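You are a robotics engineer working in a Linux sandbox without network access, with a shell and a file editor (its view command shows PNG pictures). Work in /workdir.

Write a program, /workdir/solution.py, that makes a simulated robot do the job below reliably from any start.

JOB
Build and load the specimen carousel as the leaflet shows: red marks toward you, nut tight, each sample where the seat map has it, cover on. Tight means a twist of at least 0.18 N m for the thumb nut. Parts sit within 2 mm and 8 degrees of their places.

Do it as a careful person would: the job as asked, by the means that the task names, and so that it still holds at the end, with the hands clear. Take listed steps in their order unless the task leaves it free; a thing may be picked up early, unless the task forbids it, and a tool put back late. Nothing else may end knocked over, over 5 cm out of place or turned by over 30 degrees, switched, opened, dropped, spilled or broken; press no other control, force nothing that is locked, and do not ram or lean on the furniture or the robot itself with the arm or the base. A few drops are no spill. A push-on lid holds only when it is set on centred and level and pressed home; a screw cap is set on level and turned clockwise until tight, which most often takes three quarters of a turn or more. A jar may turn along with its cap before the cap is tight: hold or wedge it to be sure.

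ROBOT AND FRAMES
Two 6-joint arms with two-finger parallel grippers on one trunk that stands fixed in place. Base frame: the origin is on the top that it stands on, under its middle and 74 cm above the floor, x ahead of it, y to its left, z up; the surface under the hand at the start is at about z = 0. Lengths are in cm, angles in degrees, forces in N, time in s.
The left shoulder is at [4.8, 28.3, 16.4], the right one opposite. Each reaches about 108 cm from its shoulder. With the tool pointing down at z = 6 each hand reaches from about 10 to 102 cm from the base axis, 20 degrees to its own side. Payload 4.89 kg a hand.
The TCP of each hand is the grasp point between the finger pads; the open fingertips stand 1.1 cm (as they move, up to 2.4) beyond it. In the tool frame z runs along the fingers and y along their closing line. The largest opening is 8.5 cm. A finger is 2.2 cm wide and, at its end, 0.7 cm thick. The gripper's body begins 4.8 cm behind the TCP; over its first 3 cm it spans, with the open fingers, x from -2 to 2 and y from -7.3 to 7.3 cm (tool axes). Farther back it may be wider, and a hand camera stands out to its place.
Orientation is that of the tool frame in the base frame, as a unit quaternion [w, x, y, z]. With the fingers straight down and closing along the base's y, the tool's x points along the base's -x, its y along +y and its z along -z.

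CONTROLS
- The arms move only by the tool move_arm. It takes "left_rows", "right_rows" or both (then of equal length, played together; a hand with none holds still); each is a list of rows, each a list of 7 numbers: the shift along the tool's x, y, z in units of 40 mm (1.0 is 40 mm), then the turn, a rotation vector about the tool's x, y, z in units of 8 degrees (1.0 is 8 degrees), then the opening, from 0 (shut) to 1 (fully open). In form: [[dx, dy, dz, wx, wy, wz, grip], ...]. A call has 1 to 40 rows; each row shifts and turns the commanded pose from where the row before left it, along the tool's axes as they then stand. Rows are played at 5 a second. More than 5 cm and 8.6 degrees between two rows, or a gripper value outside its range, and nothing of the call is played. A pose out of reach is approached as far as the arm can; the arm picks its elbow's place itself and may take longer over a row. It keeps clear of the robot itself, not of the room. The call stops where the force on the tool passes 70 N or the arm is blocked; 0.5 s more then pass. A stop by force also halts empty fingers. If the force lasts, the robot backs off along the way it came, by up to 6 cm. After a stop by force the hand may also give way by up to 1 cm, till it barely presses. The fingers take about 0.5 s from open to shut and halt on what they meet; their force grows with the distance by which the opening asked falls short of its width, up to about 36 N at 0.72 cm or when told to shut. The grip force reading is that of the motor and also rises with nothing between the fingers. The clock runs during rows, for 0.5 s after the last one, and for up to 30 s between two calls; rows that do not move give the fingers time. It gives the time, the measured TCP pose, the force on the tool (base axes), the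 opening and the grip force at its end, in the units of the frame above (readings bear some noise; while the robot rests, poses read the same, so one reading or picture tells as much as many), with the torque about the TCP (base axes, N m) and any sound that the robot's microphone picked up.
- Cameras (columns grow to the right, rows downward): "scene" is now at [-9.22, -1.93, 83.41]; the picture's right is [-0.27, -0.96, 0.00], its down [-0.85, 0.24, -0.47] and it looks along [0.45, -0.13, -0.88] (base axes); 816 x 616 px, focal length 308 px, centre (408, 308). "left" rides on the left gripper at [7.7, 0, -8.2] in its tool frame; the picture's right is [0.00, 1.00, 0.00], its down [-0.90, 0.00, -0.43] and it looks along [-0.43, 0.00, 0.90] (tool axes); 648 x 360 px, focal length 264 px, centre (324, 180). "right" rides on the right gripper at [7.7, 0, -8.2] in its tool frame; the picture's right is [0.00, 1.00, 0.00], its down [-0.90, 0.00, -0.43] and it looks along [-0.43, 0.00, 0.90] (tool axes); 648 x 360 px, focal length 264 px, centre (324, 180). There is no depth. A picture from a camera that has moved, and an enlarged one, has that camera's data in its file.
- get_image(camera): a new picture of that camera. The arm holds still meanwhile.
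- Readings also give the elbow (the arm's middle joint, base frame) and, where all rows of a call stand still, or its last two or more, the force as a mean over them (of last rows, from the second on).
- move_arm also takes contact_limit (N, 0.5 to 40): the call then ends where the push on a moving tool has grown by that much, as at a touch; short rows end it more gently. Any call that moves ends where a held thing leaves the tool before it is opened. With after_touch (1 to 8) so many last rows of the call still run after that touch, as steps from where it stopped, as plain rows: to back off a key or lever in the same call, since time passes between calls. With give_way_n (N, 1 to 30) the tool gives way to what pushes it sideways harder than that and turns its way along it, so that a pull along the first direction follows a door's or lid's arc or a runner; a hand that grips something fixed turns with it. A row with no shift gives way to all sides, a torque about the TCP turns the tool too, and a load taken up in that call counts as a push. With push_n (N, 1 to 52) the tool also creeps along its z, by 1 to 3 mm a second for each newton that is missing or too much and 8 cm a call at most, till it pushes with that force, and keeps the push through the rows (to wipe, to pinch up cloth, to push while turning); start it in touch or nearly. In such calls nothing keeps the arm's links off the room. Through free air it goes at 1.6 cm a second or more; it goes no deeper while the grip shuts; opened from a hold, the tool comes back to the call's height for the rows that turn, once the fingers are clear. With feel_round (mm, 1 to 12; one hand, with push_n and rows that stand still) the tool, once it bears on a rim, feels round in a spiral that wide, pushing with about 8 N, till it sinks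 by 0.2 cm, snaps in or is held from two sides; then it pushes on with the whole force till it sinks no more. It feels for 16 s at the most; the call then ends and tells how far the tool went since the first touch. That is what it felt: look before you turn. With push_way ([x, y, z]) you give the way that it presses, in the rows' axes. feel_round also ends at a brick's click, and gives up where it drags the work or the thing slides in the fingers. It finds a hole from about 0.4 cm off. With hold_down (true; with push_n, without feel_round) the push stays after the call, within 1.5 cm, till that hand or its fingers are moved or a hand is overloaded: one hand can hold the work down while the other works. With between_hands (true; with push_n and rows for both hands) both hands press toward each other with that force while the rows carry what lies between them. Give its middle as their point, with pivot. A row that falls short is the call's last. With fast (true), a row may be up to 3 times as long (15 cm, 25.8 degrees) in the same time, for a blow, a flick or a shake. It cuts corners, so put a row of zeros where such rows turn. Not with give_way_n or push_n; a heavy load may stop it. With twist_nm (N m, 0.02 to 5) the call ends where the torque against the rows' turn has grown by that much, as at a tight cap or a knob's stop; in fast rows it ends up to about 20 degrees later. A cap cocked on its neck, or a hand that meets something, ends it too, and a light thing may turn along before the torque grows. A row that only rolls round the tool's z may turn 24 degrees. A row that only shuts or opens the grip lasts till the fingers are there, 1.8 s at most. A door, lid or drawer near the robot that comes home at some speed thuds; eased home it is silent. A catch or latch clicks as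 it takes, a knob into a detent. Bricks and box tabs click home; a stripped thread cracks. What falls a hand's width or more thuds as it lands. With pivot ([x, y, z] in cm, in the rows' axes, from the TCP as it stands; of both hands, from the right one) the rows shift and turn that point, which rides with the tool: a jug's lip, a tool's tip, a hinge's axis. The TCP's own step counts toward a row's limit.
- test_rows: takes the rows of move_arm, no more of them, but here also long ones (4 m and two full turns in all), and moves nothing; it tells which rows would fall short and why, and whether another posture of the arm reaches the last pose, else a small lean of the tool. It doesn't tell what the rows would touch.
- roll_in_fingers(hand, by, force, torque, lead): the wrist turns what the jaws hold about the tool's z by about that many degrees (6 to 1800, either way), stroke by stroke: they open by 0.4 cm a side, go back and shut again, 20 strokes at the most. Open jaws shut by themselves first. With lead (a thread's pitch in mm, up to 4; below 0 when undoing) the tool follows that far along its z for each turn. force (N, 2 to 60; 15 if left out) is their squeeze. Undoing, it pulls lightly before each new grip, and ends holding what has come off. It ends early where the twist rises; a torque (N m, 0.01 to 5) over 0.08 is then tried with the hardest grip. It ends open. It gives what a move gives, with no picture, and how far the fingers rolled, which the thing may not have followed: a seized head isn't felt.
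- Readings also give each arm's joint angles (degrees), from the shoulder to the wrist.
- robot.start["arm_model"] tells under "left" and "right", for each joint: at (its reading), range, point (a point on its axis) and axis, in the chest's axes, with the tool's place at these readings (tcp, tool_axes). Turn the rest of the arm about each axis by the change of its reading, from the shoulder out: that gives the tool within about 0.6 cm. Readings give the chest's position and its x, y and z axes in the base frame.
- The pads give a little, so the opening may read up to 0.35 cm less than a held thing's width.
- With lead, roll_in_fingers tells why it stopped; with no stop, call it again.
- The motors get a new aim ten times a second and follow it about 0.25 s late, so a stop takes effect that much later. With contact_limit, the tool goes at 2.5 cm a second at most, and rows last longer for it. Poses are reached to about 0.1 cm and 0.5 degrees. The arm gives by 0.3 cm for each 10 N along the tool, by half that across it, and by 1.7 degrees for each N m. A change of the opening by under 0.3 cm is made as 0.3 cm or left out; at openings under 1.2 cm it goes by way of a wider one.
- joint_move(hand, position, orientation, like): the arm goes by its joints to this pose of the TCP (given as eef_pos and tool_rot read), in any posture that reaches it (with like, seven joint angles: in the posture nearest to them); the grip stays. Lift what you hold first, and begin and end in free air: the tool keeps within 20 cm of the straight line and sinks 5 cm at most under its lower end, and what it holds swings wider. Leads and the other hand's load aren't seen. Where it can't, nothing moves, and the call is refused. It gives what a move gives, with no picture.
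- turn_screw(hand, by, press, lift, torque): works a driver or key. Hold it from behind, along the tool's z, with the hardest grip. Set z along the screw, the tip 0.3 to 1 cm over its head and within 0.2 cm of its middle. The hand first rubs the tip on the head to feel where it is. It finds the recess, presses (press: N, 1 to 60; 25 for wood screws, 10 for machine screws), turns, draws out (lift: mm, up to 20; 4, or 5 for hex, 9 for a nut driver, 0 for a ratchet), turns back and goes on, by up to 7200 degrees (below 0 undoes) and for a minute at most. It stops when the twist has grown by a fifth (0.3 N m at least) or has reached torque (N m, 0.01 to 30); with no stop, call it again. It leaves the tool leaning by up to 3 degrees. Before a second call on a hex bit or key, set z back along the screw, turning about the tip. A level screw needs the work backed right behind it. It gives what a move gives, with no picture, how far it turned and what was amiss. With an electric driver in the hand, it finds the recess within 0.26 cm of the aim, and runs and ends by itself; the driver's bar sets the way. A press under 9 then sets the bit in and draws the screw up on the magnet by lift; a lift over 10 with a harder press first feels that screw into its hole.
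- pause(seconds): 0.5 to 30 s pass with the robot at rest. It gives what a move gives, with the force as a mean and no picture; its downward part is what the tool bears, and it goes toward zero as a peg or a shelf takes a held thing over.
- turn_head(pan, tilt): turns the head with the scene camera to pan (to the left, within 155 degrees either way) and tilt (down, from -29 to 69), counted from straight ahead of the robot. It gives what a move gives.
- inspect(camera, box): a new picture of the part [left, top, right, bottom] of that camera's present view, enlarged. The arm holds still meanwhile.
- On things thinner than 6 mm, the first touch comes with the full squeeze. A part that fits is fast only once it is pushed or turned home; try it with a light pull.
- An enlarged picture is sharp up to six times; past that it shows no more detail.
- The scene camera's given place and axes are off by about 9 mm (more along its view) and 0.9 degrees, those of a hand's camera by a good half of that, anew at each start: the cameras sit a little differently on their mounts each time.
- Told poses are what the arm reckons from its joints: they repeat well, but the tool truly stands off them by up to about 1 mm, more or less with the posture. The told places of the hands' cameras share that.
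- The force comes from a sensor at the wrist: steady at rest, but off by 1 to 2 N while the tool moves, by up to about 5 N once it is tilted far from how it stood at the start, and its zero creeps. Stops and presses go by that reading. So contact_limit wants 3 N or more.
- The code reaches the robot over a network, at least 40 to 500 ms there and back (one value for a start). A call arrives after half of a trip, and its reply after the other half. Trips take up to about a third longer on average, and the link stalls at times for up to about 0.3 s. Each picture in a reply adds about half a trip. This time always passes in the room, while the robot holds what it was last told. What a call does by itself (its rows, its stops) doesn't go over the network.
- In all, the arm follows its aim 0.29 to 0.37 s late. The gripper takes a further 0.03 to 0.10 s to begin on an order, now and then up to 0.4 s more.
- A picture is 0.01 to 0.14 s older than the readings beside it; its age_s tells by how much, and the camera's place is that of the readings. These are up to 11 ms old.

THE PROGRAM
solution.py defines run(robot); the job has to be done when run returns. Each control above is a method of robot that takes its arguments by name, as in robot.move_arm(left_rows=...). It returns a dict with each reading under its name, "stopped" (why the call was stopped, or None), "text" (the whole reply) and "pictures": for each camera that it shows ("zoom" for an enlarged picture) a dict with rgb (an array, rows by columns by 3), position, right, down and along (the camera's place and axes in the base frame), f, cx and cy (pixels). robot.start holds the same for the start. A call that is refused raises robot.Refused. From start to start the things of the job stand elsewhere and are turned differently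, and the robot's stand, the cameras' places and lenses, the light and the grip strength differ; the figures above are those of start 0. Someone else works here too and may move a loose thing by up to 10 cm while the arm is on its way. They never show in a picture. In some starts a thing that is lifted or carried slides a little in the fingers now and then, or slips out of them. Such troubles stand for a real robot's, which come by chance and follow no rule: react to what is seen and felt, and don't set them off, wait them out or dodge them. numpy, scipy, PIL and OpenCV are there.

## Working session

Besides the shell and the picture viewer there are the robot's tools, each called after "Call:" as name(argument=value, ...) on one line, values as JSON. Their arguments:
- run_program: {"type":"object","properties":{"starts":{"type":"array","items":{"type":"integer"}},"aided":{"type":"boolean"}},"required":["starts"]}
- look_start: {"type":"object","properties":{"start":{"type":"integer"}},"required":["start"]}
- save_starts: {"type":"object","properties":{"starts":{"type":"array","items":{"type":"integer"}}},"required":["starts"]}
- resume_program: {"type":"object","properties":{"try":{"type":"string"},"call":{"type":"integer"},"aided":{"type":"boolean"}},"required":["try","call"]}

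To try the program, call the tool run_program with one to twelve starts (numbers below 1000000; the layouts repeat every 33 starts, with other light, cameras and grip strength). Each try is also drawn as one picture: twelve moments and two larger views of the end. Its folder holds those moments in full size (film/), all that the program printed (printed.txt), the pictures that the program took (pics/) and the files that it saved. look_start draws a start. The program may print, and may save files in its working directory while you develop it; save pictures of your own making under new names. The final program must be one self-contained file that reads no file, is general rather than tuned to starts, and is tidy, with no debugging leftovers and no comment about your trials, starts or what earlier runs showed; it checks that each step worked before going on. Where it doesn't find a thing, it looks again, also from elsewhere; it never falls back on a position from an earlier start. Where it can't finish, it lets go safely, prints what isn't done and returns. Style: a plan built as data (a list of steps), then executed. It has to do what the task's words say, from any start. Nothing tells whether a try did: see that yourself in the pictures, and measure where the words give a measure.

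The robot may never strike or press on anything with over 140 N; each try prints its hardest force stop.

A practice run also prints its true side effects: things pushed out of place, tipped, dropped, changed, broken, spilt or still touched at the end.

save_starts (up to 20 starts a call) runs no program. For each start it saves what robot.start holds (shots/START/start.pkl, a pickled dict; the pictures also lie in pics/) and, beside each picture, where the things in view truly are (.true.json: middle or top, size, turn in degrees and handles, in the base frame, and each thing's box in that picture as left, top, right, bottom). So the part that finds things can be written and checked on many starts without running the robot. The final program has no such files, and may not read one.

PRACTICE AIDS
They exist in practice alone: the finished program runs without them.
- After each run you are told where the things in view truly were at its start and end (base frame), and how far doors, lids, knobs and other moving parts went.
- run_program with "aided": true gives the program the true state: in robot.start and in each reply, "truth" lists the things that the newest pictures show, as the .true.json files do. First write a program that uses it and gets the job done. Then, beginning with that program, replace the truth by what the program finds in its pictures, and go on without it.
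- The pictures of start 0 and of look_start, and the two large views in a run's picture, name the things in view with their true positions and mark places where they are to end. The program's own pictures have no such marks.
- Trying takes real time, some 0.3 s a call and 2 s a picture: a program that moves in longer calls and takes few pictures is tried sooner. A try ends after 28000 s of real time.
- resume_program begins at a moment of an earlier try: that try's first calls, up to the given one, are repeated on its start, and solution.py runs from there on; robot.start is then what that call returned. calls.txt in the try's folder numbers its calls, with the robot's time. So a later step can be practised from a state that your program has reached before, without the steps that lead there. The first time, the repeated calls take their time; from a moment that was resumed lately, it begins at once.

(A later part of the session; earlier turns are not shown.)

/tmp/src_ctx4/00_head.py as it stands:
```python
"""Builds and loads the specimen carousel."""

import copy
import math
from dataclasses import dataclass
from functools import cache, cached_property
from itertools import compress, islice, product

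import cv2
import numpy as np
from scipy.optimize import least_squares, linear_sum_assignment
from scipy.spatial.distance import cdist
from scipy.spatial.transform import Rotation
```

```bash
cd /workdir; wc -l src/*.py; ls runs | tail -12
```

```text
    14 src/00_head.py
   193 src/10_geom.py
   229 src/20_shapes.py
   240 src/30_view.py
   158 src/40_arm.py
   110 src/45_route.py
   110 src/50_hand.py
   109 src/55_cell.py
   127 src/65_plan_view.py
   179 src/70_find.py
    55 src/75_survey.py
   264 src/80_moves.py
   258 src/85_skills.py
    67 src/90_plan.py
  2113 total
024_start3
025_start3
026_start5
026_start9
027_start3
027_start9
028_start3
028_start9
029_start3
029_start9
030_start34
030_start40
```

```bash
cd /workdir; cat src/00_head.py src/10_geom.py src/20_shapes.py
```

```text
"""Builds and loads the specimen carousel."""

import copy
import math
from contextlib import suppress
from dataclasses import dataclass
from functools import cache, cached_property
from itertools import compress, islice, product, takewhile, zip_longest

import cv2
import numpy as np
from scipy.optimize import least_squares, linear_sum_assignment
from scipy.spatial.distance import cdist
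from scipy.spatial.transform import Rotation
# ---------------------------------------------------------------- geometry
# Lengths are in cm and angles in degrees. A pose is a 4 x 4 matrix.

UP = np.array([0.0, 0.0, 1.0])


def unit(v):
    v = np.asarray(v, float)
    return v / np.maximum(np.linalg.norm(v, axis=-1, keepdims=True), 1e-12)


def wrap(angle, period=360.0):
    return (angle + period / 2) % period - period / 2


def heading(v):
    return math.degrees(math.atan2(v[1], v[0]))


def bearing(angle):
    return np.array([math.cos(math.radians(angle)), math.sin(math.radians(angle)), 0.0])


def turn(axis, angle=1.0):
    """Rotation matrix for the rotation vector axis * angle."""
    return cv2.Rodrigues(np.radians(np.asarray(axis, float) * angle))[0]


def turn_vector(rotation):
    return np.degrees(Rotation.from_matrix(rotation).as_rotvec())


def pose_of(point=(0, 0, 0), rotation=None):
    pose = np.eye(4)
    pose[:3, 3] = point
    if rotation is not None:
        pose[:3, :3] = rotation
    return pose


def upright(point, yaw=0.0):
    return pose_of(point, turn(UP, yaw))


def inverse(pose):
    return pose_of(-pose[:3, :3].T @ pose[:3, 3], pose[:3, :3].T)


def place(pose, points):
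    return np.asarray(points, float) @ pose[:3, :3].T + pose[:3, 3]


def shifted(pose, by):
    return pose_of(pose[:3, 3] + by, pose[:3, :3])


def lifted(pose, by):
    return shifted(pose, UP * by)


def swung(pose, about, rotation):
    """The pose turned about a point."""
    return pose_of(about + rotation @ (pose[:3, 3] - about), rotation @ pose[:3, :3])


def spun(pose, period):
    return [pose @ upright((0, 0, 0), spin) for spin in np.arange(0, 360, period or 15)]


def yaw_of(pose):
    return heading(pose[:3, 0])


def tilt_of(pose):
    return math.degrees(math.acos(np.clip(pose[2, 2], -1, 1)))


def gap(a, b):
    return float(np.linalg.norm(np.asarray(a)[:2] - np.asarray(b)[:2]))


def circle(radius, count, at=(0, 0)):
    angles = np.arange(count) * 2 * np.pi / count
    return np.c_[np.cos(angles), np.sin(angles)] * radius + at


def rectangle(half_x, half_y, at=(0, 0)):
    return np.array([[1, 1], [-1, 1], [-1, -1], [1, -1]]) * [half_x, half_y] + np.array(at, float)


def segment_gaps(points, start, ends):
    """The distance of each point from each of the segments that fan out from start."""
    ways, points = np.atleast_2d(ends) - start, points - start
    lengths, dots = np.sum(ways ** 2, 1) + 1e-9, points @ ways.T
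    share = np.clip(dots / lengths, 0, 1)
    return np.sqrt(np.maximum(np.sum(points ** 2, 1)[:, None] - 2 * share * dots + share ** 2 * lengths, 0))


class Convex:
    """A convex body that hides what lies behind it: its faces, and a ball round it."""

    def __init__(self, normals, offsets, ball):
        self.normals, self.offsets, self.ball = normals, offsets, ball

    @classmethod
    def prism(cls, corners, low, high):
        sides = np.roll(corners, -1, 0) - corners
        normals = unit(np.c_[sides[:, 1], -sides[:, 0], np.zeros(len(sides))])
        radius = math.hypot(np.linalg.norm(corners - corners.mean(0), axis=1).max(), (high - low) / 2)
        return cls(np.vstack([normals, UP, -UP]), np.r_[np.sum(normals[:, :2] * corners, 1), high, -low],
                   np.r_[corners.mean(0), (low + high) / 2, radius])

    def placed(self, pose, grown=0.0):
        normals = self.normals @ pose[:3, :3].T
        return Convex(normals, self.offsets + normals @ pose[:3, 3] + grown,
                      np.r_[place(pose, self.ball[:3]), self.ball[3] + 2 * grown])

    def hides(self, points, eye):
        depth = self.offsets - 0.012 - points @ self.normals.T
        rate = (eye - points) @ self.normals.T
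        crossing = depth / np.where(np.abs(rate) < 1e-9, 1e-9, rate)
        enters = np.where(rate < 0, crossing, 0).max(1)
        leaves = np.where(rate >= 0, crossing, 1).min(1)
        return np.maximum(enters, 0) < np.minimum(leaves, 1)


class Shape:
    """A part as upright convex prisms and the edges that show on them."""

    def __init__(self, spacing):
        self.spacing = spacing
        self.bodies, self.barrels = [], []
        self.points, self.tangents = np.zeros((0, 3)), np.zeros((0, 3))

    @cached_property
    def middle(self):
        return UP * (self.points[:, 2].min() + self.points[:, 2].max()) / 2

    def line(self, start, end):
        start, end = np.array(start, float), np.array(end, float)
        count = max(2, int(np.linalg.norm(end - start) / self.spacing))
        along = np.linspace(0.08, 0.92, count)[:, None]
        self.points = np.vstack([self.points, start + along * (end - start)])
        self.tangents = np.vstack([self.tangents, np.tile(unit(end - start), (count, 1))])
        return self

    def outline(self, corners, z):
        for a, b in zip(corners, np.roll(corners, -1, 0)):
            self.line([*a, z], [*b, z])
        return self

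    def ring(self, radius, z, at=(0, 0)):
        count = max(14, int(2 * np.pi * radius / self.spacing))
        spokes = circle(1, count)
        self.points = np.vstack([self.points, np.c_[spokes * radius + at, np.full(count, z)]])
        self.tangents = np.vstack([self.tangents, np.c_[-spokes[:, 1], spokes[:, 0], np.zeros(count)]])
        return self

    def prism(self, corners, low, high, foot=True):
        self.bodies.append(Convex.prism(corners, low, high))
        self.outline(corners, high)
        if foot:
            self.outline(corners, low)
        for corner in corners:
            self.line([*corner, low], [*corner, high])
        return self

    def barrel(self, radius, low, high, at=(0, 0), foot=True, top=True):
        self.bodies.append(Convex.prism(circle(radius, 24 if radius > 0.5 else 12, at), low, high))
        self.barrels.append((np.array(at, float), radius, low, high))
        for z, shown in ((low, foot), (high, top)):
            if shown:
                self.ring(radius, z, at)
        return self

    def edges(self, eye):
        """The edge points that show from eye, and their directions, with the outlines of round parts."""
        points, tangents = [self.points], [self.tangents]
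        for at, radius, low, high in self.barrels:
            count = int((high - low) / self.spacing)
            half = math.degrees(math.acos(min(1.0, radius / max(gap(eye, at), 1e-6))))
            for side in (-half, half) if count and half > 30 else ():
                foot = np.r_[at, 0] + radius * bearing(heading(eye[:2] - at) + side)
                points.append(foot + np.outer(low + (np.arange(count) + 0.5) / count * (high - low), UP))
                tangents.append(np.tile(UP, (count, 1)))
        points, tangents = np.vstack(points), np.vstack(tangents)
        for body in self.bodies:
            seen = ~body.hides(points, eye)
            points, tangents = points[seen], tangents[seen]
        return points, tangents

    def blockers(self, pose, grown=0.0):
        return [body.placed(pose, grown) for body in self.bodies]
# ---------------------------------------------------------------- the parts
# Each part's frame has its origin under its middle and, once in place, x toward the back.

STAND_HALF, STAND_PLATE, STAND_TOP, DOWEL_TOP = (4.45, 6.12), 1.0, 3.5, 4.5
SHUTTLE_TOP, POST_TOP, INDEX_AT = 1.4, 5.5, 1.85
SLEEVE_TOP, NUT_TOP = 1.2, 1.2
FLANGE_TOP, PLATE_TOP, HUB_TOP, SEAT_CIRCLE = 0.17, 0.8, 2.0, 4.3
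PIN_TOP, DISC_TOP, SAMPLE_TOP, DISC_RADIUS = 0.84, 1.2, 2.07, 0.95
COVER_TOP, KNOB_TOP = 3.7, 5.4
RACK_TOP = 1.6
TABLE_COLOUR = np.array([160.0, 145.0, 112.0])
DOWELS = ((-0.6, 1.7), (-0.6, -1.7))


def stand_shape():
    shape = Shape(0.2).prism(rectangle(*STAND_HALF), 0, STAND_PLATE, foot=False)
    shape.prism(rectangle(2.36, 2.95), STAND_PLATE, STAND_TOP - 0.03)
    for screw in rectangle(3.5, 5.2):
        shape.ring(0.44, 1.25, screw)
    for at, radius in zip(DOWELS, (0.29, 0.19)):
        shape.barrel(radius, STAND_TOP, DOWEL_TOP - 0.11, at, foot=False).ring(radius - 0.11, DOWEL_TOP, at)
    return shape


def rack_shape():
    shape = Shape(0.3).prism(rectangle(4.4, 11.2), 0, RACK_TOP, foot=False)
    for x in (-2.3, 2.3):
        for y in range(-2, 3):
            shape.ring(0.17, RACK_TOP, (x, 4.5 * y))
    return shape


def shuttle_shape():
    shape = Shape(0.12).prism(rectangle(2.3, 2.7), 0, SHUTTLE_TOP, foot=False)
    for at, radius in zip(DOWELS, (0.34, 0.24)):
        shape.ring(radius, SHUTTLE_TOP, at)
    shape.barrel(0.4, SHUTTLE_TOP, POST_TOP - 0.15, foot=False, top=False).ring(0.3, POST_TOP)
    shape.barrel(0.2, SHUTTLE_TOP, 3.58, (INDEX_AT, 0), foot=False, top=False)
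    return shape.ring(0.08, 3.73, (INDEX_AT, 0))


def turret_shape():
    sunk = PLATE_TOP - 0.12
    shape = Shape(0.2).barrel(6.02, 0, FLANGE_TOP, foot=False).barrel(5.6, FLANGE_TOP, sunk, top=False)
    shape.ring(5.59, PLATE_TOP).barrel(1.22, PLATE_TOP, HUB_TOP).ring(0.43, HUB_TOP)
    for at, bore in [((INDEX_AT, 0), 0.23)] + [(seat, 0.17) for seat in circle(SEAT_CIRCLE, 10)]:
        shape.ring(bore + 0.08, PLATE_TOP, at).ring(bore, sunk, at)
    return shape


def turret_marks():
    """What tells the turret's seats apart: the index hole and the red arrow."""
    shape = Shape(0.07).ring(0.31, PLATE_TOP, (INDEX_AT, 0)).ring(0.23, PLATE_TOP - 0.12, (INDEX_AT, 0))
    for side in (-1, 1):
        shape.line([-2.3, 0, PLATE_TOP], [-1.35, side * 0.5, PLATE_TOP])
    shape.bodies.append(Convex.prism(circle(1.22, 24), PLATE_TOP, HUB_TOP))
    return shape


def sleeve_shape():
    shape = Shape(0.08).barrel(1.1, 0.02, SLEEVE_TOP - 0.04)
    return shape.ring(1.07, SLEEVE_TOP).ring(0.515, SLEEVE_TOP).ring(0.515, 0)


def nut_shape():
    """Its hole has the wider chamfer underneath."""
    shape = Shape(0.08).barrel(1.33, 0.1, NUT_TOP - 0.1)
    return shape.ring(1.22, NUT_TOP).ring(0.463, NUT_TOP).ring(1.22, 0).ring(0.535, 0)


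def cover_shape():
    shape = Shape(0.15).barrel(1.08, COVER_TOP, KNOB_TOP - 0.15, top=False).ring(0.95, KNOB_TOP)
    return shape.ring(6.0, COVER_TOP).ring(6.0, 0).ring(5.66, 0)


@cache
def sample_shape(sides):
    """With so many sides to its crystal: 0 for a round one, and None for the cup."""
    shape = Shape(0.07).barrel(0.16, 0, PIN_TOP, top=False).barrel(DISC_RADIUS, PIN_TOP, DISC_TOP)
    if sides is None:
        return shape.barrel(0.74, DISC_TOP, SAMPLE_TOP).ring(0.25, SAMPLE_TOP)
    if sides:
        return shape.prism(circle(0.82, sides) @ turn(UP, 90)[:2, :2], DISC_TOP, SAMPLE_TOP)
    return shape.barrel(0.74, DISC_TOP, SAMPLE_TOP)


@dataclass(eq=False)
class Kind:
    """A kind of thing: its edges, the room it takes up, and where it belongs on the stand."""
    name: str
    shape: Shape
    body: tuple                # layers of (low, high, half sizes, radius)
    seat: np.ndarray = None    # its final pose in the stand's frame
    period: float = 0.0        # the turn after which it looks the same; 0 for a round thing
    colour: tuple = None       # of a small thing; a sample's is that of its crystal
    tilts: tuple = (0,)        # at which it can come to rest

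    @property
    def height(self):
        return self.body[-1][1]

    @property
    def radius(self):
        return max(math.hypot(*half) + radius for _, _, half, radius in self.body)

    @property
    def is_sample(self):
        return self in SAMPLES

    def middle(self, pose):
        return place(pose, UP * self.height / 2)

    def solids(self, pose):
        return [Solid.standing(pose, *layer) for layer in self.body]

    def laid(self, rotation, middle, floor):
        """The pose that is turned so and rests on the floor, with its middle over that point."""
        pose = pose_of(middle - rotation @ UP * self.height / 2, rotation)
        return lifted(pose, floor - self.outside(pose)[:, 2].min())

    def outside(self, pose):
        return place(pose, self.hull[:, :3])

    @cached_property
    def rests(self):
        """For each tilt at which it can rest, the rotations in which it may lie so."""
        spins = np.arange(0, self.period or 1, 15 if self.is_sample else 3)
        return [[turn(bearing(side), tilt) @ turn(UP, spin) for side in range(0, 360 if tilt % 180 else 1, 18)
                 for spin in spins] for tilt in self.tilts]

    @cached_property
    def hull(self):
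        """Points on its outside, as balls with no radius."""
        rims = [(circle(radius, 12) if radius else rectangle(*half), z)
                for low, high, half, radius in self.body for z in (low, high)]
        return np.vstack([np.c_[rim, np.full(len(rim), z), np.zeros(len(rim))] for rim, z in rims])


def round_layer(low, high, radius):
    return low, high, (0, 0), radius


def sample_kind(name, seat, sides, colour):
    spot = SEAT_CIRCLE * bearing(180 + 36 * (seat - 1)) + UP * (TURRET_LEVEL + PLATE_TOP - PIN_TOP)
    body = (round_layer(0, PIN_TOP, 0.16), round_layer(PIN_TOP, DISC_TOP, DISC_RADIUS),
            round_layer(DISC_TOP, SAMPLE_TOP, 0.8))
    return Kind(name, sample_shape(sides), body, pose_of(spot), 360 / sides if sides else 0.0, colour, (0, 41, 106, 180))


TURRET_LEVEL = STAND_TOP + SHUTTLE_TOP + SLEEVE_TOP
STAND = Kind("stand", stand_shape(), ((0, 1.2, STAND_HALF, 0), (0, STAND_TOP, (2.4, 3.0), 0),
                                      (0, DOWEL_TOP, (0.9, 2.0), 0)), np.eye(4), 360)
RACK = Kind("rack", rack_shape(), ((0, RACK_TOP, (4.4, 11.2), 0),), period=180)
SHUTTLE = Kind("shuttle", shuttle_shape(), ((0, SHUTTLE_TOP, (2.3, 2.7), 0), (0, 3.8, (2.0, 0.3), 0),
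                                            round_layer(0, POST_TOP, 0.4)), pose_of(UP * STAND_TOP), 360)
SLEEVE = Kind("sleeve", sleeve_shape(), (round_layer(0, SLEEVE_TOP, 1.1),), pose_of(UP * (STAND_TOP + SHUTTLE_TOP)),
              colour=(198, 162, 49), tilts=(0, 90))
TURRET = Kind("turret", turret_shape(), (round_layer(0, PLATE_TOP, 6.03), round_layer(0, HUB_TOP, 1.21)),
              pose_of(UP * TURRET_LEVEL), 360)
NUT = Kind("thumb nut", nut_shape(), (round_layer(0, NUT_TOP, 1.33),), pose_of(UP * (TURRET_LEVEL + HUB_TOP)),
           colour=(68, 66, 63), tilts=(0, 90, 180))
COVER = Kind("cover", cover_shape(), (round_layer(0, COVER_TOP, 6.0), round_layer(0, KNOB_TOP, 1.07)),
             pose_of(UP * (TURRET_LEVEL + FLANGE_TOP)))
SAMPLES = [sample_kind(name, seat, sides, colour) for seat, (name, sides, colour) in enumerate([
    ("beam current cup", None, (163, 161, 154)),
    ("garnet", 6, (183, 57, 52)),
    ("alumina", 0, (223, 221, 211)),
    ("malachite", 4, (61, 145, 71)),
    ("sulphur", 5, (212, 197, 45)),
    ("graphite", 0, (53, 50, 47)),
    ("rhodonite", 4, (219, 144, 172)),
    ("azurite", 5, (60, 95, 189)),
    ("carnelian", 4, (220, 115, 40)),
    ("fluorite", 6, (113, 61, 157)),
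], 1)]
CUP, SMALL = SAMPLES[0], [SLEEVE, NUT, *SAMPLES]
PARTS = [SHUTTLE, SLEEVE, TURRET, NUT, *SAMPLES, COVER]


@dataclass
class Fit:
    """How a part is held and how it goes on."""
    width: float     # between the fingers
    lowest: float    # the level on the part that the fingertips stay above
    level: float     # where it is pinched when it lies on its side
    onto: Kind       # the part whose picture tells where the seat is
    entry: float     # the height above the seat at which it may first touch
    engaged: float   # the height below which it has gone in
    above: float     # the height from which the hand looks at the seat
    aside: float     # how far the hand draws its load out of the way for that
    lean: float      # how far the tool may lean as it goes on


FITS = {SHUTTLE: Fit(5.4, 0.08, 0.7, STAND, 1.0, 0.6, 2.4, 5, 30),
        SLEEVE: Fit(2.2, 0, 0.6, SHUTTLE, 4.1, 3.0, 5.3, 0, 30),
        TURRET: Fit(2.42, PLATE_TOP, 1.4, SHUTTLE, 2.9, 0.85, 4.3, 7, 30),
        NUT: Fit(2.6, 0, 0.6, TURRET, 0.9, 1.1, 2.1, 0, 4),
        COVER: Fit(2.14, COVER_TOP, 4.5, TURRET, 0.7, 0.4, 4.5, 7, 30),
        **dict.fromkeys(SAMPLES, Fit(2 * DISC_RADIUS, 0, (PIN_TOP + DISC_TOP) / 2, TURRET, PIN_TOP, 0.45, 2.3, 0, 18))}


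@dataclass(eq=False)
class Board:
    """A card that leans back over its foot plate."""
    half: tuple
    top: float
    lean: float

    def solids(self, pose):
        card = pose @ pose_of([-self.half[0], 0, 0], turn([0, 1, 0], self.lean)) @ pose_of([0.3, 0, 0])
        return [Solid.standing(pose, 0, 0.4, self.half),
                Solid.standing(card, 0, self.top / math.cos(math.radians(self.lean)), (0.3, self.half[1])),
                Solid.standing(pose @ pose_of([self.half[0] - 3.5, 0, 0]), 0, 18, (3.5, self.half[1]))]

    def rim(self, inset):
        """Points that far inside the card's foot and sides."""
        depth, width = self.half
        foot = [[inset - depth, y, 0] for y in np.linspace(2 - width, width - 2, 16)]
        slope = math.tan(math.radians(self.lean))
        return np.array(foot + [[z * slope - depth, side * (width - inset), z] for z in CARD_LEVELS for side in (-1, 1)])


CARD_LEVELS = (3, 6, 9, 12, 15, 18, 21, 24)
BOARDS = LEAFLET, SEAT_MAP = Board((9.65, 21.0), 26.6, 29.0), Board((8.2, 12.0), 25.7, 26.5)


def beyond_boards(stand):
    """The card of the next workplace, which stands back to back with the leaflet."""
    return Board((9.65, 20.3), 25.6, 29.0).solids(stand @ upright((52.3, 0, 0), 180))
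```

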